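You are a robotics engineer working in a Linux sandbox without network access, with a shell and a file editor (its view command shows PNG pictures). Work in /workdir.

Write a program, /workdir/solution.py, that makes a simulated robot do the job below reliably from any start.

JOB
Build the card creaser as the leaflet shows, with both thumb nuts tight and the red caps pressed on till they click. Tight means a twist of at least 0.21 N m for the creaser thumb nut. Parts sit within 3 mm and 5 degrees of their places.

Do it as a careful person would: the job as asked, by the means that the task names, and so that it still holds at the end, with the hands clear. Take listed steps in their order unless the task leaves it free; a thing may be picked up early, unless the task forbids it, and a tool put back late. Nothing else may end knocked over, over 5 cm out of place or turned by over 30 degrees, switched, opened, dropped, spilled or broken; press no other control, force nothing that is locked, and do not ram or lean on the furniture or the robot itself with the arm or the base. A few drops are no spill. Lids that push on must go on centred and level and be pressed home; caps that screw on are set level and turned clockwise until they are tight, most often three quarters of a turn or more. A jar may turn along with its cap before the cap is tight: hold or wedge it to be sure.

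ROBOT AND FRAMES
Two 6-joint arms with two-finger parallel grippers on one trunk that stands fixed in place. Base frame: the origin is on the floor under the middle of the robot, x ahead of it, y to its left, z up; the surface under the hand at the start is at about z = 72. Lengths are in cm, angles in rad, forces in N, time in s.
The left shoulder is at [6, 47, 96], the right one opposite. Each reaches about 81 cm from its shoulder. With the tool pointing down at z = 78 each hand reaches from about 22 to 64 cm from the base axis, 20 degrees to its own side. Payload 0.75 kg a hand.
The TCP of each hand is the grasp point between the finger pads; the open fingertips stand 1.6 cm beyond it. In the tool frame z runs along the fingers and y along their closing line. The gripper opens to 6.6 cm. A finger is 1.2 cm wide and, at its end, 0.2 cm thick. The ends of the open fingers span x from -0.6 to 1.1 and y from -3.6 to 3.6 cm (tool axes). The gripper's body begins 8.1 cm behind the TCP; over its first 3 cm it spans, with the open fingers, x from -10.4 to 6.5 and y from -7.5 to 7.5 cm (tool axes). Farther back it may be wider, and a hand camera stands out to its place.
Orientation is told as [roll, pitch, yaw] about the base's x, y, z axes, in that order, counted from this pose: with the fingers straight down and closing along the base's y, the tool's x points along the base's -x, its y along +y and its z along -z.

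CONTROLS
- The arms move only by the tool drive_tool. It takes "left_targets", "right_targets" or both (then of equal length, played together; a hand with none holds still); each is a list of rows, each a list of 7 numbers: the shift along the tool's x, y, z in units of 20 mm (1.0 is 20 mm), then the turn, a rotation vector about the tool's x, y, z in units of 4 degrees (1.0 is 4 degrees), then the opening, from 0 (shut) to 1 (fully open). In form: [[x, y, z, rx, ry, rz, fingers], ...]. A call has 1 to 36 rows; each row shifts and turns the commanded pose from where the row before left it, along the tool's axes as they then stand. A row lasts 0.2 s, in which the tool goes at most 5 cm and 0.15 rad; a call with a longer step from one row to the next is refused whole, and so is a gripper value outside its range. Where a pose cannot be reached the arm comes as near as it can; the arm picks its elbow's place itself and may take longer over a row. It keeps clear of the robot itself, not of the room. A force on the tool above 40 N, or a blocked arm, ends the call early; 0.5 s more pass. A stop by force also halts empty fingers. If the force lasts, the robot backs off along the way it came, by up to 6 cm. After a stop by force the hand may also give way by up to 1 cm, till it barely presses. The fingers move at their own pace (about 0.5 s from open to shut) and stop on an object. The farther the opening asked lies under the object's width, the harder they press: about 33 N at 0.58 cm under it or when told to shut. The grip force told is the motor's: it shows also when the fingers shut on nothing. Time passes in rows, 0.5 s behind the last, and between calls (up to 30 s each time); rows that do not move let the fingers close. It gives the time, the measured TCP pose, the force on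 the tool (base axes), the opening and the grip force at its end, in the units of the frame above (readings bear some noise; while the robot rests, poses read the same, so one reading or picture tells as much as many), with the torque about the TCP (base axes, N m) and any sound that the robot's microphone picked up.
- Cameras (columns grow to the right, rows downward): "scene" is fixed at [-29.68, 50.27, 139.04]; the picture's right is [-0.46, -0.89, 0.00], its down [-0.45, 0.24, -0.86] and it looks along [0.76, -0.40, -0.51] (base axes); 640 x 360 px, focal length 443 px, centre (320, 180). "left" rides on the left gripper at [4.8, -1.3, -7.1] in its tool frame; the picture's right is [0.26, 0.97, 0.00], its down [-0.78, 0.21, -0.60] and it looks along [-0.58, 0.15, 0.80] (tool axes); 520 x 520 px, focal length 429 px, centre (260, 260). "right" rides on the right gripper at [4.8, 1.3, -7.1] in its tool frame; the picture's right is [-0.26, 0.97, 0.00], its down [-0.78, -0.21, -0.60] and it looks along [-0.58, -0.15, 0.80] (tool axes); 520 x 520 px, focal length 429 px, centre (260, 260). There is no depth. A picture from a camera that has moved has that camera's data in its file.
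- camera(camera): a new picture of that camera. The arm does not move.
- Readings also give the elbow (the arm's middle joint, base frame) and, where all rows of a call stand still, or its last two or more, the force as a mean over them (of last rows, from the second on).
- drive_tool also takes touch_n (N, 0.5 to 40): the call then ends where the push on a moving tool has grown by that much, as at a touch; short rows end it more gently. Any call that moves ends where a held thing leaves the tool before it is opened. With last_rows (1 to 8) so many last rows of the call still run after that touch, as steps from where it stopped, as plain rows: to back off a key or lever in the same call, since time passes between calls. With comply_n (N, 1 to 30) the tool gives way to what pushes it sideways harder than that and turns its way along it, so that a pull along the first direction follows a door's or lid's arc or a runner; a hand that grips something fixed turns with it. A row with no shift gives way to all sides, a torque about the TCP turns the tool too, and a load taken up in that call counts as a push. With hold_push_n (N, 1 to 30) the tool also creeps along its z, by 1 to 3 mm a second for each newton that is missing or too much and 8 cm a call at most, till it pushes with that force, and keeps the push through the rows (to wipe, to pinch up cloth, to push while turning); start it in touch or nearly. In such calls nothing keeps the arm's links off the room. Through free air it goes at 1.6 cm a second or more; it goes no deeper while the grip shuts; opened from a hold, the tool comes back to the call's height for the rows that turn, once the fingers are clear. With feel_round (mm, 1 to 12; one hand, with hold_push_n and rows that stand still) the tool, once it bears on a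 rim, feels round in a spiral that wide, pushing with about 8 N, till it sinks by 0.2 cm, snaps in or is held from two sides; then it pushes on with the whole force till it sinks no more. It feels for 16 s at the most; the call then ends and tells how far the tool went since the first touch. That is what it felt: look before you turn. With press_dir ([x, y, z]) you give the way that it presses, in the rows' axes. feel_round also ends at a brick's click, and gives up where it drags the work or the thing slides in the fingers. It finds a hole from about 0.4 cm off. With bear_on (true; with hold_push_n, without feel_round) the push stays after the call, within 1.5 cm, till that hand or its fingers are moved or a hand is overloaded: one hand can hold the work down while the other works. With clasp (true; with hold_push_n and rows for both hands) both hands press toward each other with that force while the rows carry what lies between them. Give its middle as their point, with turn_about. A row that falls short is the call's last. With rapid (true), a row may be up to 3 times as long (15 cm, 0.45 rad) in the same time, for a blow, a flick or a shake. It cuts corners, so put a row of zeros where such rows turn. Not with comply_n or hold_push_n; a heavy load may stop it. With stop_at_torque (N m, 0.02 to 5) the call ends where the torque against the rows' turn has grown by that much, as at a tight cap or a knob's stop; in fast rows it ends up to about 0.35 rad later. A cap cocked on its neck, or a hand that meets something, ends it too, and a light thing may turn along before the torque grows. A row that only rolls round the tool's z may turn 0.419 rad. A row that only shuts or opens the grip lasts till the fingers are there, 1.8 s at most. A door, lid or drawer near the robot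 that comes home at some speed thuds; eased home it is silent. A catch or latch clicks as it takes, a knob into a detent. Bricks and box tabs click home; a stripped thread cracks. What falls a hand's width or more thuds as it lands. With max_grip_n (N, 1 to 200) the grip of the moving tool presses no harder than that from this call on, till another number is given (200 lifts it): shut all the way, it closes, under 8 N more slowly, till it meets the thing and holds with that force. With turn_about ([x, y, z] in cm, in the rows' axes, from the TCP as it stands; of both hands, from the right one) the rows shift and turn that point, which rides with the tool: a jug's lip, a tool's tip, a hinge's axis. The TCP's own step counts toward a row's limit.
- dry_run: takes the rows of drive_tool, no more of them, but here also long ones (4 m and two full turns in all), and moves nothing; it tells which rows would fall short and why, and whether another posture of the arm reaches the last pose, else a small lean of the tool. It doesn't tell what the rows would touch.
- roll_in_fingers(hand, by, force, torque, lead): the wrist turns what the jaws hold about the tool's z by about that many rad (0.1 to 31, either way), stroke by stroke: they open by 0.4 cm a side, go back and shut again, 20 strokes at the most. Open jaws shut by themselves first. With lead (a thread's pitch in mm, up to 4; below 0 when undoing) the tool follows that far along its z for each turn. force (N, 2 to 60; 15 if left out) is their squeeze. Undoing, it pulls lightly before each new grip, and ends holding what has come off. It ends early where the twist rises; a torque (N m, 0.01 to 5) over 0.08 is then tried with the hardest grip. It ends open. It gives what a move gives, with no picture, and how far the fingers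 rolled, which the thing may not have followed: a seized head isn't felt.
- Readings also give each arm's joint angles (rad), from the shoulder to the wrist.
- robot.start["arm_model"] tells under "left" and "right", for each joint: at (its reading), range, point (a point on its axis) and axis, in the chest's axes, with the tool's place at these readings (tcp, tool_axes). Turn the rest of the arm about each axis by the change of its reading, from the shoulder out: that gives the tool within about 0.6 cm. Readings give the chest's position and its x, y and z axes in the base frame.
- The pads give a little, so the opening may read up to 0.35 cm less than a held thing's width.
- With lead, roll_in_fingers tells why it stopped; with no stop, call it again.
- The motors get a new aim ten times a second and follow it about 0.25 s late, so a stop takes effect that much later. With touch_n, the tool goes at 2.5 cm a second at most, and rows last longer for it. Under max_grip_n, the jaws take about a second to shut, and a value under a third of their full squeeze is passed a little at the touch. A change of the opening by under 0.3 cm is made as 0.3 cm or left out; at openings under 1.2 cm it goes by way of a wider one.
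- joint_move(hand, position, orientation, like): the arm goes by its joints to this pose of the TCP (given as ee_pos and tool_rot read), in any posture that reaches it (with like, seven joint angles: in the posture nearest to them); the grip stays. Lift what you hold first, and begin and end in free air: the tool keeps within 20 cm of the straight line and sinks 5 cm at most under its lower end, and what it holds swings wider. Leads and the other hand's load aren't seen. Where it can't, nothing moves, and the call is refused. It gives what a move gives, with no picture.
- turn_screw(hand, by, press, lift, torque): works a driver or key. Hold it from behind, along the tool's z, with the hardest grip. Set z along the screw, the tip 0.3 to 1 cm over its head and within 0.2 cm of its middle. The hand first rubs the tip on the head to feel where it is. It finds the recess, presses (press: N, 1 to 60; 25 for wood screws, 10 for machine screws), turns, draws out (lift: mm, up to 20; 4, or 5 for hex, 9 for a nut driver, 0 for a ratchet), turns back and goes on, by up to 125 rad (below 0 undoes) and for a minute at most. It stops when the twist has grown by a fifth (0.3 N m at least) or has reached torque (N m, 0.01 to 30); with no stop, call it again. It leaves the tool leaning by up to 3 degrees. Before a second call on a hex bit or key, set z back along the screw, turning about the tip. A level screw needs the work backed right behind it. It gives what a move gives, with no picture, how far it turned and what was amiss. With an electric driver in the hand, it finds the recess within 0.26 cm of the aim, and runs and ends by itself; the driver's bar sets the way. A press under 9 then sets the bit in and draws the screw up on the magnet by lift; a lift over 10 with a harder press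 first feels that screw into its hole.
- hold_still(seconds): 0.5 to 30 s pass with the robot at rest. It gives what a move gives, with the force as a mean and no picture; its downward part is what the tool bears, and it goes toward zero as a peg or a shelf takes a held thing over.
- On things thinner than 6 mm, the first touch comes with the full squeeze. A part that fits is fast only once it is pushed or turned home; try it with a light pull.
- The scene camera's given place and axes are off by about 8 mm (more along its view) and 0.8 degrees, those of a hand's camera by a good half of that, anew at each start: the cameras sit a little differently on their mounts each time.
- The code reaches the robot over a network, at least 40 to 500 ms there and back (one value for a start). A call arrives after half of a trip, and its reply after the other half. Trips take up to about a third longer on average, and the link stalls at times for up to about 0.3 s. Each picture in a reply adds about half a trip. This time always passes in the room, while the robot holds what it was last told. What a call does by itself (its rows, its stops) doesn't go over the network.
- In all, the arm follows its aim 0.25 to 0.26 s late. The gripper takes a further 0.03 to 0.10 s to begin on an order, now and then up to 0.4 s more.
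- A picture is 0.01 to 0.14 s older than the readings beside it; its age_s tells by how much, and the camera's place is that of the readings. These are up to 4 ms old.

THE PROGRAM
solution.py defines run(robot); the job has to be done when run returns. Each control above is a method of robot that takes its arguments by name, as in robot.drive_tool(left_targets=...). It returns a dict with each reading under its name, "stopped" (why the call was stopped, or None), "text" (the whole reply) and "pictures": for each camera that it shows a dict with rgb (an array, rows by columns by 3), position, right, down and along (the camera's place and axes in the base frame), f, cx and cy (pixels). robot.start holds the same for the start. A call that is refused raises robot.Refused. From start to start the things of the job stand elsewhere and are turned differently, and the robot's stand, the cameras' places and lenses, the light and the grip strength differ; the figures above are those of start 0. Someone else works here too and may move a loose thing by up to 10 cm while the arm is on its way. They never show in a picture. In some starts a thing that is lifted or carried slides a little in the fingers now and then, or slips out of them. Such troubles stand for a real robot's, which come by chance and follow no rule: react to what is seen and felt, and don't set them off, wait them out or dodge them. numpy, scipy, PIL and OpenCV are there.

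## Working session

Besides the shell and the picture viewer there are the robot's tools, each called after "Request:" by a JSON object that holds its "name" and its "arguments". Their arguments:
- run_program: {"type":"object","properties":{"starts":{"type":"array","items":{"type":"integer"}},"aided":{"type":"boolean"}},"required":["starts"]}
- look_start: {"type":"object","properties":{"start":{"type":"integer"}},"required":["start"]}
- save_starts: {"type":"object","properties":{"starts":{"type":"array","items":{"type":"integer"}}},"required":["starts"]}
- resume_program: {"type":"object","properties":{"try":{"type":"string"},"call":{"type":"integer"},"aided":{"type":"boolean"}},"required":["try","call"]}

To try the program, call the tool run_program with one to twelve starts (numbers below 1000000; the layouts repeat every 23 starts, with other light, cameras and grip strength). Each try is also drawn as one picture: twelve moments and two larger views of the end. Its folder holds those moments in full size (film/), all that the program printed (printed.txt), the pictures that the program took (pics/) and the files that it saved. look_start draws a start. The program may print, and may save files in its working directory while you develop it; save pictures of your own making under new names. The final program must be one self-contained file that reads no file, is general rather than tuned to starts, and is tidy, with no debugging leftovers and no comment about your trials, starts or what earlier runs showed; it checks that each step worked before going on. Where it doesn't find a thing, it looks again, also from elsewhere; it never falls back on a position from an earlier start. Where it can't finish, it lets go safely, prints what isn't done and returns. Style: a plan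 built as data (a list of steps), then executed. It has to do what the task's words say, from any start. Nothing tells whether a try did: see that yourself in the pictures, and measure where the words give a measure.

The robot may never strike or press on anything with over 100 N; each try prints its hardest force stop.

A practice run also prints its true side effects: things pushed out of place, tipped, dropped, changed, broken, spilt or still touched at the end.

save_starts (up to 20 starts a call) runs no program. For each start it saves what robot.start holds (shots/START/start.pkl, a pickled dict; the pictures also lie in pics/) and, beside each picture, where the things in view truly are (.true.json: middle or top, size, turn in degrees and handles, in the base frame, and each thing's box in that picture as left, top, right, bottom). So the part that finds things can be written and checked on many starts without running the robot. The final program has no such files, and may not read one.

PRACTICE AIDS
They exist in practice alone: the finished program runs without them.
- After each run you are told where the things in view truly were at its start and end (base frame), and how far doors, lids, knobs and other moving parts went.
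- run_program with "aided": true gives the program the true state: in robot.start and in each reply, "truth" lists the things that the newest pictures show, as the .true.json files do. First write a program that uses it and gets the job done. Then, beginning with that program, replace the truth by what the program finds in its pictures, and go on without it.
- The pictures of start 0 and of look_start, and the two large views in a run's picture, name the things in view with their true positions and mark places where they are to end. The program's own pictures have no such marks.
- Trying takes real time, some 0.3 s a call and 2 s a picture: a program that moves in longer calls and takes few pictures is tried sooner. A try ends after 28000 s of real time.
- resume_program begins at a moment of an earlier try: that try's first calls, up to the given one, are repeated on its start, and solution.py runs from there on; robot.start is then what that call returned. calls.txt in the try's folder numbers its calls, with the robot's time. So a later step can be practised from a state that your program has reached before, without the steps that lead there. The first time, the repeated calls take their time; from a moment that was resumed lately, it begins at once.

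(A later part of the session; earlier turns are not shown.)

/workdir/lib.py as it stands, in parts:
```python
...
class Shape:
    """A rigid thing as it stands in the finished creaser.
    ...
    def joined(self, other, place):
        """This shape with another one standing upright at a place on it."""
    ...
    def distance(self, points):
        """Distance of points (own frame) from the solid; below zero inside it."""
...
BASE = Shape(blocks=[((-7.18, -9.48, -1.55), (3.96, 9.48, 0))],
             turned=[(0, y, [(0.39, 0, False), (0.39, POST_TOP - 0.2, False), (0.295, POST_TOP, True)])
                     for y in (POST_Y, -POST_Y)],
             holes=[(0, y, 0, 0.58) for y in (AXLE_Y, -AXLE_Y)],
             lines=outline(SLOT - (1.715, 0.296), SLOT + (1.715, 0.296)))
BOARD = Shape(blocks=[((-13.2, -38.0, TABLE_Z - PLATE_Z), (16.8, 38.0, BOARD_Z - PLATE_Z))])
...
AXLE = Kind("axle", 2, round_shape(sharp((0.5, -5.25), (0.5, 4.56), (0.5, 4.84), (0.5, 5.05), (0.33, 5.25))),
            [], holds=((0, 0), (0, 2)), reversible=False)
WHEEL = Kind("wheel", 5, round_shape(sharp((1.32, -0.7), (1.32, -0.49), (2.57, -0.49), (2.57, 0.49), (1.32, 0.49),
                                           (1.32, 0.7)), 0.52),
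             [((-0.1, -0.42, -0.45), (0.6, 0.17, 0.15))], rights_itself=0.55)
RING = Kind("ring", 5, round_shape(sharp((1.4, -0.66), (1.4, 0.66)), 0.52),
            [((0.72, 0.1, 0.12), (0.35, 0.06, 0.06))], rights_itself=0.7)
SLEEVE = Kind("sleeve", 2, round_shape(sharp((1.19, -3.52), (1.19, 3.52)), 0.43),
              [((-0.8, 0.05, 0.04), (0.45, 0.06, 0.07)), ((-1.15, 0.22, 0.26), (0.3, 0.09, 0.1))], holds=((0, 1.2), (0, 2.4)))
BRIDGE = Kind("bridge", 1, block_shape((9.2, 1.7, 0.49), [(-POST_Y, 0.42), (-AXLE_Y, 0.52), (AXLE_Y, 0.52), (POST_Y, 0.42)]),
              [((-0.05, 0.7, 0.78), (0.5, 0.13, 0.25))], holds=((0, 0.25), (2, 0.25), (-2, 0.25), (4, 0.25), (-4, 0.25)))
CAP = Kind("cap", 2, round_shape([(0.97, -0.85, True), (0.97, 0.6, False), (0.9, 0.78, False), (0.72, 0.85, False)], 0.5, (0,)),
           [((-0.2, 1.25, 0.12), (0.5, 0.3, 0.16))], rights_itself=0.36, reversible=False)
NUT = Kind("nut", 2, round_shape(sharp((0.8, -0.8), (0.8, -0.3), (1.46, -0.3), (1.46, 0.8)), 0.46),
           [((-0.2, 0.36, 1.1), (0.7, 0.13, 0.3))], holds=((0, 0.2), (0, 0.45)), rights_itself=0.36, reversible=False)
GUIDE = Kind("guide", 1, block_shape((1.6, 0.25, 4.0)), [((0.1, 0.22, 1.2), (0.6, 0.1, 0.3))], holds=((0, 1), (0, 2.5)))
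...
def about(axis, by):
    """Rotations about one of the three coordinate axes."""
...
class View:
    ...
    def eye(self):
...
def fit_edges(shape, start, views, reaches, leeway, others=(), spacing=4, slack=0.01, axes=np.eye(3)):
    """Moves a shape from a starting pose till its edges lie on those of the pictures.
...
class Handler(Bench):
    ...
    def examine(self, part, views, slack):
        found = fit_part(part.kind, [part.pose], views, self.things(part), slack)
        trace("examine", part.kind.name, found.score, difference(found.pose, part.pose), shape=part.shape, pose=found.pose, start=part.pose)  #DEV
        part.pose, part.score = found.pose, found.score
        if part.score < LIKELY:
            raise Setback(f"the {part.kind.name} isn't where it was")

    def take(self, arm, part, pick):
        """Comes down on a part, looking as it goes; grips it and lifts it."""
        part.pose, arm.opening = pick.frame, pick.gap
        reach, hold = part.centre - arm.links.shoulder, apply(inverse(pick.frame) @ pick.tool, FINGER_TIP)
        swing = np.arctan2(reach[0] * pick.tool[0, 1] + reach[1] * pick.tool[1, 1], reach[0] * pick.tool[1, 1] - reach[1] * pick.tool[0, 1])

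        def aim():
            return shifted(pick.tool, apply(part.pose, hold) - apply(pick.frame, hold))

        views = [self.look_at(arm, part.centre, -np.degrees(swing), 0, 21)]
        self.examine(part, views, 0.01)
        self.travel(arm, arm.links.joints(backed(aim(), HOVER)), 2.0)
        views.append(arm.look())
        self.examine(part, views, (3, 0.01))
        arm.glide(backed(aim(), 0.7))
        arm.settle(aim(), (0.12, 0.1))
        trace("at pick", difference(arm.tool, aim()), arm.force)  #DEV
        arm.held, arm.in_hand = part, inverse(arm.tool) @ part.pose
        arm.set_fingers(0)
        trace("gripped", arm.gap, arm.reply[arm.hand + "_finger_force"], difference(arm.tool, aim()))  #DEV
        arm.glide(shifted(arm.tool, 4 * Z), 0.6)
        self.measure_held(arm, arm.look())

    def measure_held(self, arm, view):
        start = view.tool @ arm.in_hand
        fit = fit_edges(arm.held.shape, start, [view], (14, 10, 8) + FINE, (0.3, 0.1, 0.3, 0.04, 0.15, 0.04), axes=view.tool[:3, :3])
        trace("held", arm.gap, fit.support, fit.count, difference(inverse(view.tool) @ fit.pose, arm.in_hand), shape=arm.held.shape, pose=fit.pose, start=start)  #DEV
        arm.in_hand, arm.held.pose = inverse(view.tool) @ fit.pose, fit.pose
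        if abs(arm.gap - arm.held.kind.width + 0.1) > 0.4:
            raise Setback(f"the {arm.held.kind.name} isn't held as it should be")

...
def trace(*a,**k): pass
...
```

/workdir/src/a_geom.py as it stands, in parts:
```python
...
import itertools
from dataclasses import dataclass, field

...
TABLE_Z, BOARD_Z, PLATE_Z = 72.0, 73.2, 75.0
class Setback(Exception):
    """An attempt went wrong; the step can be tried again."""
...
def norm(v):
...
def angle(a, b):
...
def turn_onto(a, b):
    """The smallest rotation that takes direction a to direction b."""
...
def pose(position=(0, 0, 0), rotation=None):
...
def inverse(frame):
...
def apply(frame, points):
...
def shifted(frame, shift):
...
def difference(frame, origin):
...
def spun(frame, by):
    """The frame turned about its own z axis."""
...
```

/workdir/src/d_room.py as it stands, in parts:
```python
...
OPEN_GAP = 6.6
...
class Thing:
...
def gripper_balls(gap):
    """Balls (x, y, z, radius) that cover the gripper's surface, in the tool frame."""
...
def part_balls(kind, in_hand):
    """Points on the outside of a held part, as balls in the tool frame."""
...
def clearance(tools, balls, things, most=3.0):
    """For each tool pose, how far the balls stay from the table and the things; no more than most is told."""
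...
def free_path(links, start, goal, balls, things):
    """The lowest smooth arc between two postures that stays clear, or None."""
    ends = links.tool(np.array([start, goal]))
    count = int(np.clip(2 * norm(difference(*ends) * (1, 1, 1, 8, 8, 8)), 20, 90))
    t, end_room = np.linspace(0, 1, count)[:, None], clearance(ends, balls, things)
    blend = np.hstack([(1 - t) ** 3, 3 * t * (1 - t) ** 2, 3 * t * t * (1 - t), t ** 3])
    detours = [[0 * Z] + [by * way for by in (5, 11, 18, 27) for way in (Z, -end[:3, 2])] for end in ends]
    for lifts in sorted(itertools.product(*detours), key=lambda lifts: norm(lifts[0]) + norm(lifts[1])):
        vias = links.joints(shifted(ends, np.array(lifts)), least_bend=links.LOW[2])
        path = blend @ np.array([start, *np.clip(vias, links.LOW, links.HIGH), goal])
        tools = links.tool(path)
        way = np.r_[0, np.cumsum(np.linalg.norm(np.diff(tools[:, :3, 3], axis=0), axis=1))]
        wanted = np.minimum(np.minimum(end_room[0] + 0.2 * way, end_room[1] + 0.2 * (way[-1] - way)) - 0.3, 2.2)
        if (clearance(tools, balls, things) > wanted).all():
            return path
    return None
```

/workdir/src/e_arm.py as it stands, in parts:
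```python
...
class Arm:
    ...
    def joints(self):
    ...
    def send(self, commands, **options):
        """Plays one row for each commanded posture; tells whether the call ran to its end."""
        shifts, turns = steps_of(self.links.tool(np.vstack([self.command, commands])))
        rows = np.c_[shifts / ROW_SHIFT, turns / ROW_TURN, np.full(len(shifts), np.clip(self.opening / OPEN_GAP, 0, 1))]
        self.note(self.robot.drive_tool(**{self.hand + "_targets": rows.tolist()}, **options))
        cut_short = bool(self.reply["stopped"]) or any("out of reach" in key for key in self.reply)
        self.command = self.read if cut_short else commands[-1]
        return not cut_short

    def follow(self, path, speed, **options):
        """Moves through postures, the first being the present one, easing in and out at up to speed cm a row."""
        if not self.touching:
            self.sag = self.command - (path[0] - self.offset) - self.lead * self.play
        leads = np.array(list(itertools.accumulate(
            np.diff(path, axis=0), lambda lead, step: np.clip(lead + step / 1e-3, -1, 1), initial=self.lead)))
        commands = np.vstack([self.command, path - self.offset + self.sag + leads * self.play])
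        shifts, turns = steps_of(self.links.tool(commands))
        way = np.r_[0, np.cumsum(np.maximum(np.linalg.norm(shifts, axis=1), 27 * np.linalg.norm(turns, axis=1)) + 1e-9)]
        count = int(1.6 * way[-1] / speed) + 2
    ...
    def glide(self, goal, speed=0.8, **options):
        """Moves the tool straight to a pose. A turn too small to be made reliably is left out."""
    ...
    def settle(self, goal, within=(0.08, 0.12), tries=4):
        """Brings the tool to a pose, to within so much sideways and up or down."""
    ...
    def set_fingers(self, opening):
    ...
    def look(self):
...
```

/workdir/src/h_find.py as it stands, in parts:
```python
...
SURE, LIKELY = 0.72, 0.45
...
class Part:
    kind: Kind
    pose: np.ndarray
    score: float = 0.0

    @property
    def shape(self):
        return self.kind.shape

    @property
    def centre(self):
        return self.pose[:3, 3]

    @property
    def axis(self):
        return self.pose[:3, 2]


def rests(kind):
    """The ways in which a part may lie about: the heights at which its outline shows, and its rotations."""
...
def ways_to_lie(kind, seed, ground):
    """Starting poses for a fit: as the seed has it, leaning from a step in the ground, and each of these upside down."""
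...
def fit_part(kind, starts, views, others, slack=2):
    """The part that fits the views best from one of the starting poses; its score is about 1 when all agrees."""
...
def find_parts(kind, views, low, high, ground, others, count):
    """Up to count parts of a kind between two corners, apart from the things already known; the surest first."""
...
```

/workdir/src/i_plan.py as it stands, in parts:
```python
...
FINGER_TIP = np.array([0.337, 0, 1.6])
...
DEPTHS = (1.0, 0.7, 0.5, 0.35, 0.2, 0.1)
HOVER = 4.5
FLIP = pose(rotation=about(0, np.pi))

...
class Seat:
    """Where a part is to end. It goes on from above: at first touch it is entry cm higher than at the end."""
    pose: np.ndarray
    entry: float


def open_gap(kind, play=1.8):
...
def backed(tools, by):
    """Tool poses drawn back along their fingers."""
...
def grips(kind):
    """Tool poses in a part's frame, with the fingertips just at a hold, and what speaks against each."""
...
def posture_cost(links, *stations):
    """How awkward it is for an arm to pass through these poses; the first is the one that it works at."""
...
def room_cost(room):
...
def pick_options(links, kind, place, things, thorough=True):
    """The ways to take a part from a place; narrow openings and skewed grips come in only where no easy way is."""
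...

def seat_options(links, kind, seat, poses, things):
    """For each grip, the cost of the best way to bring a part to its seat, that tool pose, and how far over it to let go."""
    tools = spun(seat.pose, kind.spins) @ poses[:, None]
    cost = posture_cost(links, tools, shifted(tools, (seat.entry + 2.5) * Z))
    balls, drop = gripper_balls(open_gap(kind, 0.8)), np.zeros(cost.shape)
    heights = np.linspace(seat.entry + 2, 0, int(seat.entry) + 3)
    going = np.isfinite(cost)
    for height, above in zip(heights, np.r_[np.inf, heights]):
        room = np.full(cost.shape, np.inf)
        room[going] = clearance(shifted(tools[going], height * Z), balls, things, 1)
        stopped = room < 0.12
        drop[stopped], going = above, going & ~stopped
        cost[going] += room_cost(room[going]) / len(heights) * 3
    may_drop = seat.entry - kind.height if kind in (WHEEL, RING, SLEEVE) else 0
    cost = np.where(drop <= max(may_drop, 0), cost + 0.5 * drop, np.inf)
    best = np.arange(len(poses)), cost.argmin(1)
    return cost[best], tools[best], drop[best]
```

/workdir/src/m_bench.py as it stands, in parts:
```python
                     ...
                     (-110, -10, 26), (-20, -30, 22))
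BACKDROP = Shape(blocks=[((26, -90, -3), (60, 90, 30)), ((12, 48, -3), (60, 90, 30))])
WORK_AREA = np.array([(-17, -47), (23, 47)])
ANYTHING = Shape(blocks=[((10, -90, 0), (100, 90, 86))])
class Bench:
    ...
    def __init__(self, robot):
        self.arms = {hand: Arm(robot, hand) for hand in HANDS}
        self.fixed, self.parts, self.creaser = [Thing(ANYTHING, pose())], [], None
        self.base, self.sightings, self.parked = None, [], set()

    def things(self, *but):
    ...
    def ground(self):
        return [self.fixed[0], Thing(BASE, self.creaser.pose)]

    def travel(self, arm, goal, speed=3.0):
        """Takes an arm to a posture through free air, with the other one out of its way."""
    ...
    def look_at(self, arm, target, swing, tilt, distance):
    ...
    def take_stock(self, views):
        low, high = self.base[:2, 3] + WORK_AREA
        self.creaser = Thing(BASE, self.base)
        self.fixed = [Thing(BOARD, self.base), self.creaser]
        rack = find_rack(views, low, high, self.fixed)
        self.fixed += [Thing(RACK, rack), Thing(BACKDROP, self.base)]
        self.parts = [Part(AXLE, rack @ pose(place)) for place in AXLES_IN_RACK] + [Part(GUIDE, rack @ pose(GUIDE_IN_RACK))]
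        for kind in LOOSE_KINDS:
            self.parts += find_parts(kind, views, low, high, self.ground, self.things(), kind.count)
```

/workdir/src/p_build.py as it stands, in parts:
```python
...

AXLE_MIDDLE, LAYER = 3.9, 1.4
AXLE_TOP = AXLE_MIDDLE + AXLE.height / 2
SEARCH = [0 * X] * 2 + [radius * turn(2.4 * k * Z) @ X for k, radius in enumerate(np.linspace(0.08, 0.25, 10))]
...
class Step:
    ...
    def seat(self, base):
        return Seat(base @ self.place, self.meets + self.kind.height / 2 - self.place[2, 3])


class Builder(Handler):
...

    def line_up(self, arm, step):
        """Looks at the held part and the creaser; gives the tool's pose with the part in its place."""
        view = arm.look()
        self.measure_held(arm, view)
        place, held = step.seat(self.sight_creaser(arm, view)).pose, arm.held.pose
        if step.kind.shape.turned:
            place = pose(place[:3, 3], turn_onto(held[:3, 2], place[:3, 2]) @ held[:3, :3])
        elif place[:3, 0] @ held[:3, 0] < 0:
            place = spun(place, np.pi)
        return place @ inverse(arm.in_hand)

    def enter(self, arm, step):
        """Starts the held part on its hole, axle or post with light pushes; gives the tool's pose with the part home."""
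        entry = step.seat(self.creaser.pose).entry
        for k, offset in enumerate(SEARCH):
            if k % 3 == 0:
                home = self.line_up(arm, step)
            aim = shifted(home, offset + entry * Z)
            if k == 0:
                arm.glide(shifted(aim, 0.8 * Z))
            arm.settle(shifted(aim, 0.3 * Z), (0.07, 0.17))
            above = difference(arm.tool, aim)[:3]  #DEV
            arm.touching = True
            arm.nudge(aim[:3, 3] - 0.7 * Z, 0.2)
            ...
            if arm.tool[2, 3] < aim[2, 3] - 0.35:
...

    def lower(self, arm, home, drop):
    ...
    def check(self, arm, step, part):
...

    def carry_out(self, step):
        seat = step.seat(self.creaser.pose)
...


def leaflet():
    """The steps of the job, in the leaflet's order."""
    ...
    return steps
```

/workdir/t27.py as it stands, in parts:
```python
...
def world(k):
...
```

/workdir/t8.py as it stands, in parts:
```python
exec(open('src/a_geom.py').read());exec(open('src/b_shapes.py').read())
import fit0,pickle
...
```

View /workdir/v/a.png

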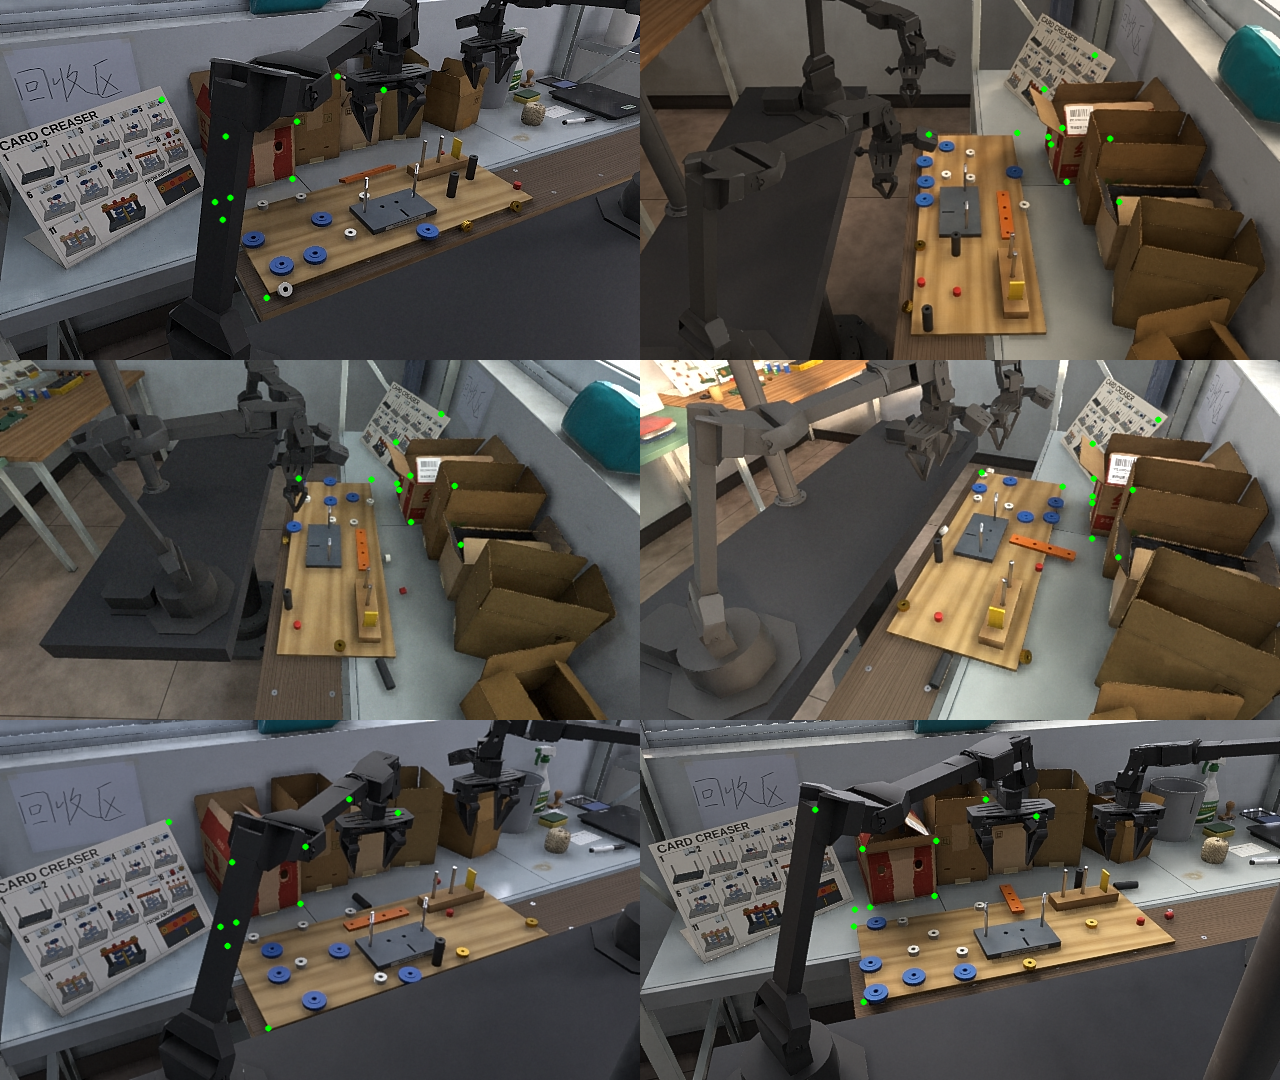

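```bash
cd /workdir
python3 - <<'E'
import re
def sub(f,a,b):
    s=open(f).read();assert a in s,(f,a);open(f,'w').write(s.replace(a,b))
sub('src/m_bench.py','BACKDROP = Shape(blocks=[((26, -90, -3), (60, 90, 30)), ((12, 48, -3), (60, 90, 30))])',
'''BACKDROP = Shape(blocks=[((30.5, -90, -3), (60, 11, 26)), ((26.5, 11, -3), (60, 48, 26)), ((21.8, 11, 11), (27, 35, 19.5)),
                         ((12, 48, -3), (60, 90, 26))])''')
sub('src/d_room.py','''    for lifts in sorted(itertools.product(*detours), key=lambda lifts: norm(lifts[0]) + norm(lifts[1])):
''','''    detours = sorted(itertools.product(*detours), key=lambda lifts: norm(lifts[0]) + norm(lifts[1]))
    for margin, lifts in itertools.product((2.6, 1.2, 0.5), detours):
''')
sub('src/d_room.py','''        wanted = np.minimum(np.minimum(end_room[0] + 0.2 * way, end_room[1] + 0.2 * (way[-1] - way)) - 0.3, 2.2)
        if (clearance(tools, balls, things) > wanted).all():''','''        near_ends = np.minimum(end_room[0] + 0.07 * margin * way, end_room[1] + 0.07 * margin * (way[-1] - way)) - 0.3
        if (clearance(tools, balls, things) > np.minimum(near_ends, margin)).all():''')
sub('src/e_arm.py','''        self.command = self.read if cut_short else commands[-1]
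        return not cut_short
''','''        self.command = self.read if cut_short else commands[-1]
        if self.held is not None and self.gap < 0.15:
            lost = self.give_up()
            lost.score = 0
            raise Setback(f"the {lost.kind.name} isn't in the fingers")
        return not cut_short

    def give_up(self):
        part, self.held = self.held, None
        part.pose = self.tool @ self.in_hand
        return part
''')
sub('src/i_plan.py','''    """Where a part is to end. It goes on from above: at first touch it is entry cm higher than at the end."""
    pose: np.ndarray
    entry: float
''','''    """A place that a part is brought to from above.

    entry: how much higher than at the end it is when it meets its hole, axle or post
    fall: from how high it may be let go
    tip: how far it leans then
    work_left: the cost of the further moves that it needs from there
    """
    pose: np.ndarray
    entry: float = 0.0
    fall: float = 0.0
    tip: float = 0.0
    work_left: float = 0.0
''')
s=open('src/i_plan.py').read()
s=s[:s.index('def seat_options')]+'''def seat_options(links, kind, seat, poses, things):
    """For each grip, the cost of the best way to bring a part to a seat, that tool pose, and how far over it to let go."""
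    tipped = about(1, seat.tip)
    tipped = pose((np.abs(tipped[2]) @ kind.shape.half - kind.height / 2) * Z, tipped)
    tools = spun(seat.pose, kind.spins) @ tipped @ poses[:, None]
    cost = posture_cost(links, tools, shifted(tools, (seat.entry + OVER_SEAT) * Z))
    balls, drop = gripper_balls(open_gap(kind, 0.8)), np.zeros(cost.shape)
    heights = np.r_[np.linspace(seat.entry + 2, 1, int(seat.entry) + 2), 0.5, 0]
    going = np.isfinite(cost)
    for height, above in zip(heights, np.r_[np.inf, heights]):
        room = np.full(cost.shape, np.inf)
        room[going] = clearance(shifted(tools[going], height * Z), balls, things, 1)
        stopped = room < 0.12
        drop[stopped], going = above, going & ~stopped
        cost[going] += room_cost(room[going]) / len(heights) * 3
    cost = np.where(drop <= seat.fall, cost + 0.5 * drop + abs(seat.tip), np.inf)
    best = np.arange(len(poses)), cost.argmin(1)
    return cost[best], tools[best], drop[best]


def resting_places(kind, board, arms, things):
    """Roomy places on the board that suit one arm or both, for each way in which a part can be put down."""
    yaws = about(2, np.radians(np.arange(0, 360, 45)))
    rotations = [np.eye(3), *(yaws @ about(1, np.pi / 2))] if kind.shape.turned else list(yaws[:4])
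    if kind in (AXLE, GUIDE):
        rotations = list(yaws @ about(1 if kind is AXLE else 0, np.pi / 2))
    (low, high), = BOARD.blocks
    grid = apply(board.pose, np.array(list(itertools.product(np.arange(low[0], high[0]), np.arange(low[1], high[1]), high[2:]))))
    reaches = np.array([np.linalg.norm((grid - arm.links.shoulder)[:, :2], axis=1) for arm in arms])
    strains = np.maximum(np.abs(np.vstack([reaches, reaches.max(0)]) - 44) - 6, 0) / 6
    seats = []
    for rotation in rotations:
        points = part_balls(kind, pose(rotation=rotation))[:, :3]
        lift, points = -points[:, 2].min() * Z, grid[:, None] + points[::len(points) // 40 + 1] * (1, 1, 0) + 0.7 * Z
        room = np.min([thing.shape.distance(apply(inverse(thing.pose), points)) for thing in things if thing is not board], 0).min(1)
        room = np.where(BOARD.distance(apply(inverse(board.pose), points)).max(1) < 0.71, room, 0)
        inset = np.minimum(*np.abs(apply(inverse(board.pose), grid)[:, :2] - np.array([low, high])[:, None, :2])).min(1)
        cost = np.where(room > 1.2, 0.1 * np.maximum(6.5 - room, 0) ** 2 + 0.1 * np.maximum(6 - inset, 0) ** 2, np.inf) + strains ** 2
        tips = {0, kind.rights_itself, -kind.rights_itself} if rotation[2, 2] > 0.9 else {0}
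        seats += [Seat(pose(grid[k] + lift, rotation), fall=0.5, tip=tip)
                  for k in set(cost.argmin(1)) if np.isfinite(cost[0, k]) for tip in tips]
    return seats
'''
s=s.replace('HOVER = 4.5\n','HOVER, OVER_SEAT = 4.5, 3.0\n')
open('src/i_plan.py','w').write(s)
E
cat > src/n_handle.py <<'E'


# ---------------------------------------------------------------- taking parts and putting them down

FINE = (6, 4, 3, 2, 1.5, 1, 1)
EASY, DETOUR, FAIR = 2.5, 2.0, 0.58


@dataclass
class Move:
    """Which arm takes which part in what way, and the seats that it may then bring it to."""
    cost: float
    arm: Arm = None
    part: Part = None
    pick: Pick = None
    seats: list = None


class Handler(Bench):
    def plan_move(self, part, seats):
        """The first move of the easiest way to get a part to the first seat, with rests at the others as needed."""
        kind, others = part.kind, self.things(part)
        usual = backed(grips(kind)[0], -0.6)
        puts = {arm: np.array([seat_options(arm.links, kind, seat, usual, others)[0] for seat in seats]) for arm in self.arms.values()}
        takes = {arm: np.full(costs.shape, np.inf) for arm, costs in puts.items()}
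        for arm, k in itertools.product(puts, range(1, len(seats))):
            for pick in pick_options(arm.links, kind, seats[k].pose, others, thorough=False):
                takes[arm][k, pick.grip] = pick.cost
        work = np.r_[0, np.full(len(seats) - 1, np.inf)]
        for _ in range(4):
            onward = {arm: (costs + work[:, None]).min(0) for arm, costs in puts.items()}
            work[1:] = DETOUR + np.min([takes[arm] + onward[arm] for arm in puts], (0, 2))[1:]
        seats = [replace(seat, work_left=left) for seat, left in zip(seats, work) if np.isfinite(left)]
        moves = [Move(pick.cost + onward[arm][pick.grip], arm, part, pick, seats)
                 for arm in puts for pick in pick_options(arm.links, kind, part.pose, others)]
        return min(moves, key=lambda move: move.cost, default=Move(np.inf))

    def rests_for(self, part):
        return resting_places(part.kind, self.board, self.arms.values(), self.things(part))

    def choose(self, parts, seat):
        move = min((self.plan_move(part, [seat]) for part in parts), key=lambda move: move.cost)
        if move.cost > EASY:
            move = min((self.plan_move(part, [seat, *self.rests_for(part)]) for part in parts), key=lambda move: move.cost)
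        return move

    def examine(self, part, views, slack):
        """Brings a part's pose up to date from close views; a part that isn't there gets the score 0."""
        found = fit_part(part.kind, [part.pose], views, self.things(part), slack)
        trace("examine", part.kind.name, found.score, difference(found.pose, part.pose), shape=part.shape, pose=found.pose, start=part.pose)  #DEV
        if found.score < LIKELY:
            part.score = 0
            raise Setback(f"the {part.kind.name} isn't where it was")
        part.pose, part.score = found.pose, found.score

    def make_sure(self, arm, part, swing):
        """Looks at a part from close by. In doubt it looks from a second side, and tries all ways in which it may lie."""
        views = [self.look_at(arm, part.centre, swing, 0, 21)]
        self.examine(part, views, 0.01)
        if part.score < FAIR or part.kind in (CAP, NUT):
            views.append(self.look_at(arm, part.centre, swing - np.copysign(70, swing), 10, 21))
            starts = [part.pose] + [start for _, rotations in rests(part.kind) for rotation in rotations[::3]
                                    for start in ways_to_lie(part.kind, pose(part.centre, rotation), self.ground)]
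            found = fit_part(part.kind, starts, views, self.things(part))
            trace("rethink", found.score, difference(found.pose, part.pose), shape=part.shape, pose=found.pose)  #DEV
            if angle(found.axis, part.axis) > 0.15 or norm(found.centre - part.centre) > 0.3:
                part.pose = found.pose
        return views

    def take(self, move):
        """Comes down on a part, looking as it goes; grips it and lifts it."""
        arm, part, pick = move.arm, move.part, move.pick
        part.pose, arm.opening = pick.frame, pick.gap
        reach, (x, y) = part.centre - arm.links.shoulder, pick.tool[:2, 1]
        hold = apply(inverse(pick.frame) @ pick.tool, FINGER_TIP)

        def aim():
            moved = apply(part.pose, hold) - apply(pick.frame, hold)
            if norm(moved) > 1 or angle(part.axis, pick.frame[:3, 2]) > 0.2 or part.kind.shape.blocks and angle(part.pose[:3, 0], pick.frame[:3, 0]) > 0.1:
                raise Setback(f"the {part.kind.name} lies otherwise than it seemed to")
            return shifted(pick.tool, moved)

        views = self.make_sure(arm, part, -np.degrees(np.arctan2(reach[0] * x + reach[1] * y, reach[0] * y - reach[1] * x)))
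        self.travel(arm, arm.links.joints(backed(aim(), HOVER)), 2.0)
        self.examine(part, [*views, arm.look()], [3] * len(views) + [0.01])
        arm.glide(backed(aim(), 0.7))
        arm.settle(aim(), (0.12, 0.1))
        trace("at pick", difference(arm.tool, aim()), arm.force)  #DEV
        arm.held, arm.in_hand = part, inverse(arm.tool) @ part.pose
        arm.set_fingers(0)
        trace("gripped", arm.gap, arm.reply[arm.hand + "_finger_force"], difference(arm.tool, aim()))  #DEV
        if abs(arm.gap - part.kind.width + 0.1) > 0.4:
            self.let_go(arm, HOVER, pick.gap)
            raise Setback(f"the {part.kind.name} wasn't gripped squarely")
        height = part.centre[2]
        for _ in range(2):
            if part.centre[2] < height + 3.3:
                arm.glide(shifted(arm.tool, (height + 4.2 - part.centre[2]) * Z), 0.6)
                self.measure_held(arm, arm.look())

    def measure_held(self, arm, view):
        """Finds how the part sits in the fingers, where it may have slid down or swung round."""
        shape, expected = arm.held.shape, view.tool @ arm.in_hand
        fits = []
        for slide, swing in itertools.product(np.arange(0, 0.7 + shape.half[2] * 0.6, 0.5), (0, 0.3, -0.3)):
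            swung = view.tool @ pose(FINGER_TIP, about(1, swing)) @ pose(-FINGER_TIP) @ arm.in_hand
            fit = fit_edges(shape, shifted(swung, -slide * Z), [view], (14, 10, 8) + FINE, (0.3, 0.1, 0.3, 0.04, 0.15, 0.04),
                            self.things(arm.held), axes=view.tool[:3, :3])
            fits.append((fit.support * fit.count / (fit.count + 20) - 0.03 * bool(slide or swing), fit))
        fit = max(fits, key=lambda fit: fit[0])[1]
        trace("held", arm.gap, fit.support, fit.count, difference(inverse(view.tool) @ fit.pose, arm.in_hand), shape=arm.held.shape, pose=fit.pose, start=expected)  #DEV
        arm.in_hand, arm.held.pose = inverse(view.tool) @ fit.pose, fit.pose
        if abs(arm.gap - arm.held.kind.width + 0.1) > 0.4 or fit.support < 0.3:
            raise Setback(f"the {arm.held.kind.name} isn't held as it should be")

    def carry(self, arm, seats):
        """Brings the held part over the seat that suits its grip best; gives that seat, the tool's pose there and the drop."""
        for _ in range(3):
            in_hand, options = arm.in_hand, []
            for seat in seats:
                cost, tools, drop = seat_options(arm.links, arm.held.kind, seat, inverse(in_hand)[None], self.things(arm.held))
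                options.append((cost[0] + seat.work_left, seat, tools[0], drop[0]))
            cost, seat, tool, drop = min(options, key=lambda option: option[0])
            trace("seat", cost, seat.entry, seat.tip, drop, np.degrees(angle(tool[:3, 2], -Z)))  #DEV
            if not np.isfinite(cost):
                break
            self.travel(arm, arm.links.joints(shifted(tool, (seat.entry + OVER_SEAT) * Z)), 2.5)
            view = arm.look()
            self.measure_held(arm, view)
            if norm(difference(arm.in_hand, in_hand) * (1, 1, 1, 4, 4, 4)) < 0.5:
                return seat, tool @ in_hand @ inverse(arm.in_hand), drop, view
        raise Setback(f"the {arm.held.kind.name} can't be put anywhere as it is held")

    def put_down(self, arm, seat, tool, drop):
        part = arm.held
        arm.glide(shifted(tool, (drop + 0.7) * Z))
        arm.settle(shifted(tool, (drop + 0.03) * Z), (0.3, 0.08), 3)
        trace("put", difference(arm.tool, tool), arm.force)  #DEV
        self.let_go(arm, HOVER, open_gap(part.kind, 0.8))
        part.pose = pose((*part.centre[:2], seat.pose[2, 3]), turn_onto(part.axis, seat.pose[:3, 2]) @ part.pose[:3, :3])

    def let_go(self, arm, rise, gap):
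        arm.give_up()
        arm.set_fingers(gap)
        arm.touching = False
        arm.glide(shifted(arm.tool, rise * Z), 1.2)

    def search(self, kind, around, missing):
        """Looks for missing parts of a kind: first round a point, then all over the board from two sides."""
        low, high = self.board.pose[:2, 3] + WORK_AREA
        everywhere = apply(self.board.pose, np.array(list(itertools.product((-7, 12), (-34, -12, 12, 34), [-1.6]))))
        rounds = [([(*around[:2], BOARD_Z)], (-45, 0, 45), np.maximum(low, around[:2] - 14), np.minimum(high, around[:2] + 14))]
        rounds += [(everywhere, (0,), low, high), (everywhere, (-50, 50), low, high)]
        for targets, swings, low, high in rounds:
            views = []
            for target, swing in itertools.product(targets, swings):
                arm = min(self.arms.values(), key=lambda arm: norm(target - arm.links.shoulder))
                arm.opening = OPEN_GAP
                views.append(self.look_at(arm, target, swing, -15, 34))
            found = find_parts(kind, views, low, high, self.ground, self.things(), missing)
            trace("search", kind.name, [(round(p.score, 2), p.centre) for p in found])  #DEV
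            self.parts += found
            if found:
                return

    def recover(self):
        """After a setback: puts down what is still held, and finds what isn't where it was."""
        for arm in self.arms.values():
            arm.touching = False
            if arm.held is not None:
                self.put_down(arm, *self.carry(arm, self.rests_for(arm.held))[:3])
        for part in [part for part in self.parts if part.score == 0]:
            self.parts.remove(part)
            self.search(part.kind, part.centre, 1)
E
python3 - <<'E'
def sub(f,a,b):
    s=open(f).read();assert a in s,(f,a);open(f,'w').write(s.replace(a,b))
sub('src/a_geom.py','dataclass, field','dataclass, field, replace')
sub('src/h_find.py','    score: float = 0.0\n\n    @property\n    def shape','    score: float = 1.0\n\n    @property\n    def shape')
sub('src/m_bench.py','''        return [self.fixed[0], Thing(BASE, self.creaser.pose)]''','''        return [self.board, Thing(BASE, self.creaser.pose)]''')
sub('src/m_bench.py','''        self.creaser = Thing(BASE, self.base)
        self.fixed = [Thing(BOARD, self.base), self.creaser]''','''        self.board, self.creaser = Thing(BOARD, self.base), Thing(BASE, self.base)
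        self.fixed = [self.board, self.creaser]''')
sub('src/m_bench.py','''self.fixed, self.parts, self.creaser = [Thing(ANYTHING, pose())], [], None''','''self.fixed, self.parts, self.board, self.creaser = [Thing(ANYTHING, pose())], [], None, None''')
s=open('src/p_build.py').read()
s=s.replace('''        return Seat(base @ self.place, self.meets + self.kind.height / 2 - self.place[2, 3])''','''        entry = self.meets + self.kind.height / 2 - self.place[2, 3]
        return Seat(base @ self.place, entry, fall=entry - self.kind.height if self.kind in (WHEEL, RING, SLEEVE) else 0)''')
s=s.replace('self.fixed[0]','self.board')
s=s.replace('''    def line_up(self, arm, step):
        """Looks at the held part and the creaser; gives the tool's pose with the part in its place."""
        view = arm.look()
        self.measure_held(arm, view)
''','''    def line_up(self, arm, step, view):
        """The tool's pose with the held part in its place, from a view of both."""
''')
s=s.replace('''    def enter(self, arm, step):''','''    def enter(self, arm, step, view):''')
s=s.replace('''            if k % 3 == 0:
                home = self.line_up(arm, step)
''','''            if k % 3 == 2:
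                view = arm.look()
                self.measure_held(arm, view)
            home = self.line_up(arm, step, view) if k % 3 == 2 or k == 0 else home
''')
a=s.index('    def carry_out');b=s.index('def leaflet')
s=s[:a]+'''    def attempt(self, step):
        """Moves a part for the step, to a rest on the way or to its place; tells whether the step is done."""
        parts = [part for part in self.parts if part.kind is step.kind]
        if not parts:
            self.search(step.kind, self.creaser.pose[:3, 3], 1)
            return False
        move = self.choose(parts, step.seat(self.creaser.pose))
        trace("==", step.name, move.cost, move.arm and move.arm.hand, move.pick and np.degrees(angle(move.pick.tool[:3, 2], -Z)), len(move.seats or ()))  #DEV
        if not np.isfinite(move.cost):
            raise Setback(f"no {step.kind.name} can be taken so that it can go in")
        arm, part = move.arm, move.part
        self.take(move)
        seat, tool, drop, view = self.carry(arm, move.seats)
        if not seat.entry:
            self.put_down(arm, seat, tool, drop)
            return False
        home = self.enter(arm, step, view)
        self.lower(arm, home, drop)
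        self.let_go(arm, home[2, 3] + max(seat.entry + 2.5, 6) - arm.tool[2, 3], open_gap(part.kind, 0.8))
        part.pose = seat.pose
        self.check(arm, step, part)
        self.parts.remove(part)
        self.creaser.shape = self.creaser.shape.joined(part.shape, step.place)
        return True

    def carry_out(self, step):
        trouble = None
        for _ in range(ATTEMPTS):
            try:
                self.recover()
                if self.attempt(step):
                    return
            except Setback as setback:
                trouble = setback
                trace("setback", setback)  #DEV
        raise Setback(trouble or f"no {step.kind.name} was found")


'''+s[b:]
s=s.replace("AXLE_MIDDLE, LAYER = 3.9, 1.4\n","AXLE_MIDDLE, LAYER, ATTEMPTS = 3.9, 1.4, 8\n")
open('src/p_build.py','w').write(s)
E
cat > t40.py <<'E'
"""offline run through the plan on the 23 layouts"""
from t27 import *
from multiprocessing import Pool
def bench(k):
    base,arms,fixed,parts=world(k)
    b=Builder.__new__(Builder);b.arms=arms;b.board,b.creaser=fixed[:2];b.fixed=fixed+[Thing(BACKDROP,base)];b.parts=parts;b.base=base
    return b
def sim(k):
    b=bench(k);out=[];t=time.time()
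    for step in leaflet():
        for tr in range(4):
            parts=[p for p in b.parts if p.kind is step.kind]
            m=b.choose(parts,step.seat(b.creaser.pose))
            if not np.isfinite(m.cost):
                out.append(f'{step.kind.name}:INF{[(p.centre-b.base[:3,3])[:2].round().tolist() for p in parts]}');part=parts[0];break
            part=m.part;g=inverse(m.pick.frame)@m.pick.tool if step.kind is not BRIDGE else backed(grips(BRIDGE)[0][m.pick.grip],-.6)
            o=[(seat_options(m.arm.links,step.kind,s,g[None],b.things(part))[0][0]+s.work_left,s) for s in m.seats];c,s=min(o,key=lambda o:o[0])
            if m.cost>2.5 or not s.entry or not np.isfinite(c): out.append(f'{step.kind.name}{(part.centre-b.base[:3,3])[:2].round().astype(int).tolist()}:{m.pick.cost:.1f}+{c:.1f}'+('' if s.entry else '>rest'+('L' if s.pose[2,2]<.5 else '')))
            if s.entry: break
            part.pose=s.pose
        b.parts.remove(part);b.creaser.shape=b.creaser.shape.joined(part.shape,step.place)
    return f'{k} {time.time()-t:.0f}s '+' '.join(out)
if __name__=='__main__':
    with Pool(2) as p:
        for r in p.imap(sim,[int(a) for a in sys.argv[1:]] or range(23)): print(r,flush=True)
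E
python3 build.py && export OMP_NUM_THREADS=1 && timeout 560 python3 t40.py
```

```text
0 151s ring[-5, 14]:1.3+1.8 wheel[-8, 33]:1.0+2.7 ring[16, 28]:0.6+3.2>rest ring:INF[[7.0, 3.0]] bridge:INF[[18.0, -5.0]]
1 92s ring[-1, 26]:0.5+2.4 ring[18, 7]:1.6+2.0
2 37s ring[19, 12]:4.8+2.0
3 21s bridge:INF[[16.0, 2.0]]
4 32s 
5 35s axle[11, -18]:1.4+2.0 ring[17, 2]:4.0+1.4 bridge[11, -1]:4.8+1.3
6 143s ring[13, 4]:1.2+1.6 ring[-10, 27]:1.4+1.2 ring[15, 20]:1.4+1.6 wheel[1, 24]:0.0+3.1>rest ring[12, 13]:1.6+3.3>rest
7 29s 
8 141s ring[-14, 10]:1.1+2.1 wheel[3, 38]:0.8+2.6 ring[-5, 37]:0.1+3.4>rest ring[16, 27]:1.2+1.6 bridge[17, -6]:3.9+0.7
9 35s sleeve[21, -2]:1.9+0.9
10 91s ring[-2, 19]:0.5+2.0 bridge[17, 0]:3.3+1.3
11 110s wheel[0, 37]:0.0+2.9>rest ring[19, -5]:1.1+1.9 ring[16, 24]:0.8+3.2>rest wheel[9, 27]:0.2+2.7>rest sleeve[14, -42]:1.4+1.4
12 46s ring[17, 33]:2.5+2.1
```

```bash
cd /workdir && python3 - <<'E'
def sub(f,a,b):
    s=open(f).read();assert a in s,(f,a);open(f,'w').write(s.replace(a,b))
sub('src/n_handle.py','EASY, DETOUR, FAIR = 2.5, 2.0, 0.58','EASY, DETOUR, FAIR = 4.5, 2.0, 0.58')
sub('src/n_handle.py','''        move = min((self.plan_move(part, [seat]) for part in parts), key=lambda move: move.cost)
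        if move.cost > EASY:
            move = min((self.plan_move(part, [seat, *self.rests_for(part)]) for part in parts), key=lambda move: move.cost)
        return move
''','''        move = min((self.plan_move(part, [seat]) for part in parts), key=lambda move: move.cost)
        for part in parts:
            if move.cost > EASY:
                move = min(move, self.plan_move(part, [seat, *self.rests_for(part)]), key=lambda move: move.cost)
        return move
''')
sub('src/i_plan.py','''    rotations = [np.eye(3), *(yaws @ about(1, np.pi / 2))] if kind.shape.turned else list(yaws[:4])
    if kind in (AXLE, GUIDE):
        rotations = list(yaws @ about(1 if kind is AXLE else 0, np.pi / 2))
''','''    upright, lying = np.eye(3)[None], yaws @ about(1, np.pi / 2)
    rotations = {WHEEL: upright, RING: upright, SLEEVE: [*upright, *lying[:4]], BRIDGE: yaws[:4], AXLE: lying,
                 GUIDE: yaws[:4] @ about(0, np.pi / 2)}.get(kind, [*upright, *lying])
''')
E
python3 build.py dev x5
```

```text
(no output)
```

Request:
{"name": "run_program", "arguments": {"starts": [4,7,22,9], "aided": true}}

```text
start 4: the program ran to its end; ended at 1284 s after 558 calls; force stops 0; side effects: none; picture: runs/028_start4/film.png
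truly, at the start (base frame, cm): steel axle middle [46.0, -16.5, 79.0], turned -90.0 degrees; steel axle middle [46.0, -22.5, 79.0], turned -90.0 degrees; creasing wheel middle [23.4, 35.6, 73.9], turned 120.0 degrees; spacer ring middle [47.7, 14.1, 73.9], turned -143.0 degrees; creasing wheel middle [28.0, 26.5, 73.9], turned -90.0 degrees; spacer ring middle [53.3, 5.6, 73.4], turned -176.0 degrees; creasing wheel middle [47.1, 29.2, 73.9], turned 168.0 degrees; spacer ring middle [36.7, 28.1, 73.9], turned 174.0 degrees; creasing wheel middle [53.7, 21.7, 73.5], turned 164.0 degrees; spacer ring middle [52.2, -0.3, 73.9], turned -86.0 degrees; creasing wheel middle [36.9, 18.2, 73.9], turned 71.0 degrees; spacer ring middle [36.3, 36.5, 73.9], turned 146.0 degrees; post sleeve middle [23.7, 3.8, 76.8], turned 53.0 degrees; post sleeve middle [39.1, -30.0, 76.8], turned 47.0 degrees; bridge plate middle [46.5, 1.0, 73.7], turned -90.0 degrees; feed guide middle [46.0, -29.0, 77.8], turned -90.0 degrees
truly, at the end (base frame, cm): steel axle middle [35.6, 4.3, 78.9], turned -78.0 degrees; creasing wheel middle [35.6, -0.2, 79.9], turned -146.0 degrees; creasing wheel middle [35.6, 4.3, 78.5], turned -104.0 degrees; spacer ring middle [35.7, -0.2, 81.3], turned -176.0 degrees; creasing wheel middle [35.6, -0.2, 77.1], turned 157.0 degrees; creasing wheel middle [35.6, 4.3, 81.3], turned 62.0 degrees; creasing wheel middle [35.6, 4.3, 75.7], turned -179.0 degrees; post sleeve middle [35.6, 9.6, 78.6], turned 54.0 degrees; post sleeve middle [35.5, -5.4, 78.6], turned 79.0 degrees; bridge plate middle [35.6, 2.2, 84.2], turned -90.0 degrees; feed guide middle [45.9, -29.1, 77.8], turned -90.0 degrees; creaser thumb nut middle [36.8, -12.9, 74.0], turned -36.0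 degrees; creaser thumb nut middle [34.7, -22.8, 74.0], turned 35.0 degrees; axle cap middle [55.7, -6.8, 72.9], turned -24.0 degrees; axle cap middle [29.2, -31.9, 74.1], turned 83.0 degrees; creaser base middle [34.0, 2.1, 79.0], turned -90.0 degrees

start 7: the program ran to its end; ended at 1180 s after 544 calls; force stops 0; side effects: none; picture: runs/028_start7/film.png
truly, at the start (base frame, cm): steel axle middle [51.0, -21.5, 79.0], turned -90.0 degrees; steel axle middle [51.0, -27.5, 79.0], turned -90.0 degrees; creasing wheel middle [48.4, 25.3, 73.9], turned 92.0 degrees; spacer ring middle [54.4, 23.3, 73.9], turned 107.0 degrees; creasing wheel middle [34.0, 26.1, 73.9], turned 93.0 degrees; spacer ring middle [26.7, 17.2, 73.4], turned 80.0 degrees; creasing wheel middle [41.9, 12.1, 73.9], turned -10.0 degrees; spacer ring middle [29.3, 1.3, 73.9], turned 39.0 degrees; creasing wheel middle [41.5, 30.0, 73.9], turned -90.0 degrees; spacer ring middle [56.4, -9.5, 73.9], turned -64.0 degrees; creasing wheel middle [41.5, 21.5, 73.9], turned -90.0 degrees; spacer ring middle [55.3, 17.9, 73.9], turned 155.0 degrees; post sleeve middle [28.9, -9.4, 76.8], turned -30.0 degrees; post sleeve middle [28.0, -26.1, 76.8], turned -166.0 degrees; bridge plate middle [55.9, 1.1, 73.7], turned 140.0 degrees; feed guide middle [51.0, -34.0, 77.8], turned -90.0 degrees
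truly, at the end (base frame, cm): steel axle middle [40.6, -5.3, 78.9], turned -52.0 degrees; steel axle middle [40.5, -0.8, 78.9], turned -82.0 degrees; creasing wheel middle [40.5, -5.2, 77.1], turned 105.0 degrees; creasing wheel middle [34.0, 26.1, 73.9], turned 93.0 degrees; spacer ring middle [26.7, 17.2, 73.4], turned 80.0 degrees; creasing wheel middle [40.4, -0.7, 78.5], turned -41.0 degrees; creasing wheel middle [40.6, -5.4, 79.9], turned -165.0 degrees; spacer ring middle [40.4, -0.7, 79.9], turned 139.0 degrees; post sleeve middle [28.9, -9.4, 76.8], turned -30.0 degrees; post sleeve middle [28.0, -26.1, 76.8], turned -166.0 degrees; bridge plate middle [55.9, 1.1, 73.7], turned 140.0 degrees; feed guide middle [50.9, -34.1, 77.8], turned -90.0 degrees; creaser thumb nut middle [35.6, -35.8, 74.0], turned 98.0 degrees; creaser thumb nut middle [48.9, -15.5, 74.0], turned 95.0 degrees; axle cap middle [56.9, -32.3, 74.1], turned 170.0 degrees; axle cap middle [48.9, -40.7, 74.1], turned 9.0 degrees
setback at 10 the ring isn't in the fingers

start 22: the program ran to its end; ended at 503 s after 219 calls; force stops 0; side effects: none; picture: runs/028_start22/film.png
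truly, at the start (base frame, cm): steel axle middle [51.0, -16.5, 79.0], turned -90.0 degrees; steel axle middle [51.0, -22.5, 79.0], turned -90.0 degrees; creasing wheel middle [29.7, 36.8, 73.9], turned 139.0 degrees; spacer ring middle [43.1, 40.8, 73.4], turned 16.0 degrees; creasing wheel middle [28.5, 26.4, 73.9], turned 165.0 degrees; spacer ring middle [56.2, 31.8, 73.9], turned -44.0 degrees; creasing wheel middle [58.1, 9.1, 73.7], turned -157.0 degrees; spacer ring middle [41.3, 28.4, 73.9], turned -122.0 degrees; creasing wheel middle [47.7, 27.4, 73.9], turned -91.0 degrees; spacer ring middle [55.7, 19.8, 73.9], turned 102.0 degrees; creasing wheel middle [28.5, 12.5, 73.9], turned 94.0 degrees; spacer ring middle [26.6, 4.5, 73.4], turned -129.0 degrees; post sleeve middle [44.8, -17.6, 76.8], turned -106.0 degrees; post sleeve middle [56.9, -4.3, 76.8], turned 19.0 degrees; bridge plate middle [51.5, 1.0, 73.7], turned -90.0 degrees; feed guide middle [51.0, -29.0, 77.8], turned -90.0 degrees
truly, at the end (base frame, cm): steel axle middle [40.5, 4.2, 78.9], turned -59.0 degrees; creasing wheel middle [29.7, 36.8, 73.9], turned 139.0 degrees; creasing wheel middle [28.5, 26.4, 73.9], turned 165.0 degrees; spacer ring middle [56.2, 31.8, 73.9], turned -44.0 degrees; creasing wheel middle [58.1, 9.1, 73.7], turned -157.0 degrees; creasing wheel middle [47.7, 27.4, 73.9], turned -91.0 degrees; spacer ring middle [55.7, 19.8, 73.9], turned 102.0 degrees; spacer ring middle [26.6, 4.5, 73.4], turned -129.0 degrees; post sleeve middle [44.8, -17.6, 76.8], turned -106.0 degrees; post sleeve middle [56.9, -4.3, 76.8], turned 19.0 degrees; bridge plate middle [51.5, 1.0, 73.7], turned -90.0 degrees; feed guide middle [50.7, -29.4, 77.8], turned -89.0 degrees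; creaser thumb nut middle [28.8, -23.3, 74.0], turned 164.0 degrees; creaser thumb nut middle [30.0, -34.0, 74.0], turned -92.0 degrees; axle cap middle [42.9, -23.6, 74.1], turned 113.0 degrees; axle cap middle [43.0, -12.5, 74.1], turned -158.0 degrees
setback at 4 the left arm found no free way

start 9: the program ran to its end; ended at 1469 s after 594 calls; force stops 0; side effects: none; picture: runs/028_start9/film.png
truly, at the start (base frame, cm): steel axle middle [51.0, -26.5, 79.0], turned -90.0 degrees; steel axle middle [51.0, -32.5, 79.0], turned -90.0 degrees; creasing wheel middle [30.3, 18.9, 73.9], turned -1.0 degrees; spacer ring middle [30.4, 2.6, 73.9], turned -100.0 degrees; creasing wheel middle [28.5, -4.0, 73.9], turned 85.0 degrees; spacer ring middle [56.4, 10.2, 73.9], turned -163.0 degrees; creasing wheel middle [43.2, 6.4, 73.9], turned -170.0 degrees; spacer ring middle [42.8, 16.6, 73.9], turned 118.0 degrees; creasing wheel middle [41.1, 22.7, 73.9], turned 8.0 degrees; spacer ring middle [56.8, 23.5, 73.9], turned -169.0 degrees; creasing wheel middle [50.2, 21.0, 73.9], turned 111.0 degrees; spacer ring middle [56.8, -3.9, 73.9], turned 160.0 degrees; post sleeve middle [30.0, -12.5, 76.8], turned 82.0 degrees; post sleeve middle [61.4, -10.1, 73.1], turned -86.0 degrees; bridge plate middle [51.5, -9.0, 73.7], turned -90.0 degrees; feed guide middle [51.0, -39.0, 77.8], turned -90.0 degrees
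truly, at the end (base frame, cm): steel axle middle [40.5, -10.3, 78.9], turned -48.0 degrees; steel axle middle [40.6, -6.0, 78.9], turned -34.0 degrees; creasing wheel middle [40.6, -6.0, 78.5], turned 151.0 degrees; creasing wheel middle [40.5, -5.8, 75.7], turned 115.0 degrees; creasing wheel middle [40.6, -10.3, 79.9], turned -141.0 degrees; creasing wheel middle [40.5, -10.3, 77.1], turned 96.0 degrees; spacer ring middle [40.6, -10.3, 81.3], turned -64.0 degrees; creasing wheel middle [40.7, -6.1, 81.3], turned 111.0 degrees; post sleeve middle [40.5, -0.5, 78.6], turned 96.0 degrees; post sleeve middle [40.5, -15.5, 78.6], turned 157.0 degrees; bridge plate middle [40.6, -7.9, 84.7], turned -90.0 degrees; feed guide middle [51.0, -39.0, 77.8], turned -90.0 degrees; creaser thumb nut middle [29.8, -19.8, 74.0], turned 162.0 degrees; creaser thumb nut middle [32.3, -44.4, 74.0], turned -40.0 degrees; axle cap middle [45.2, -28.1, 74.1], turned -51.0 degrees; axle cap middle [62.2, -36.8, 73.0], turned 89.0 degrees
```

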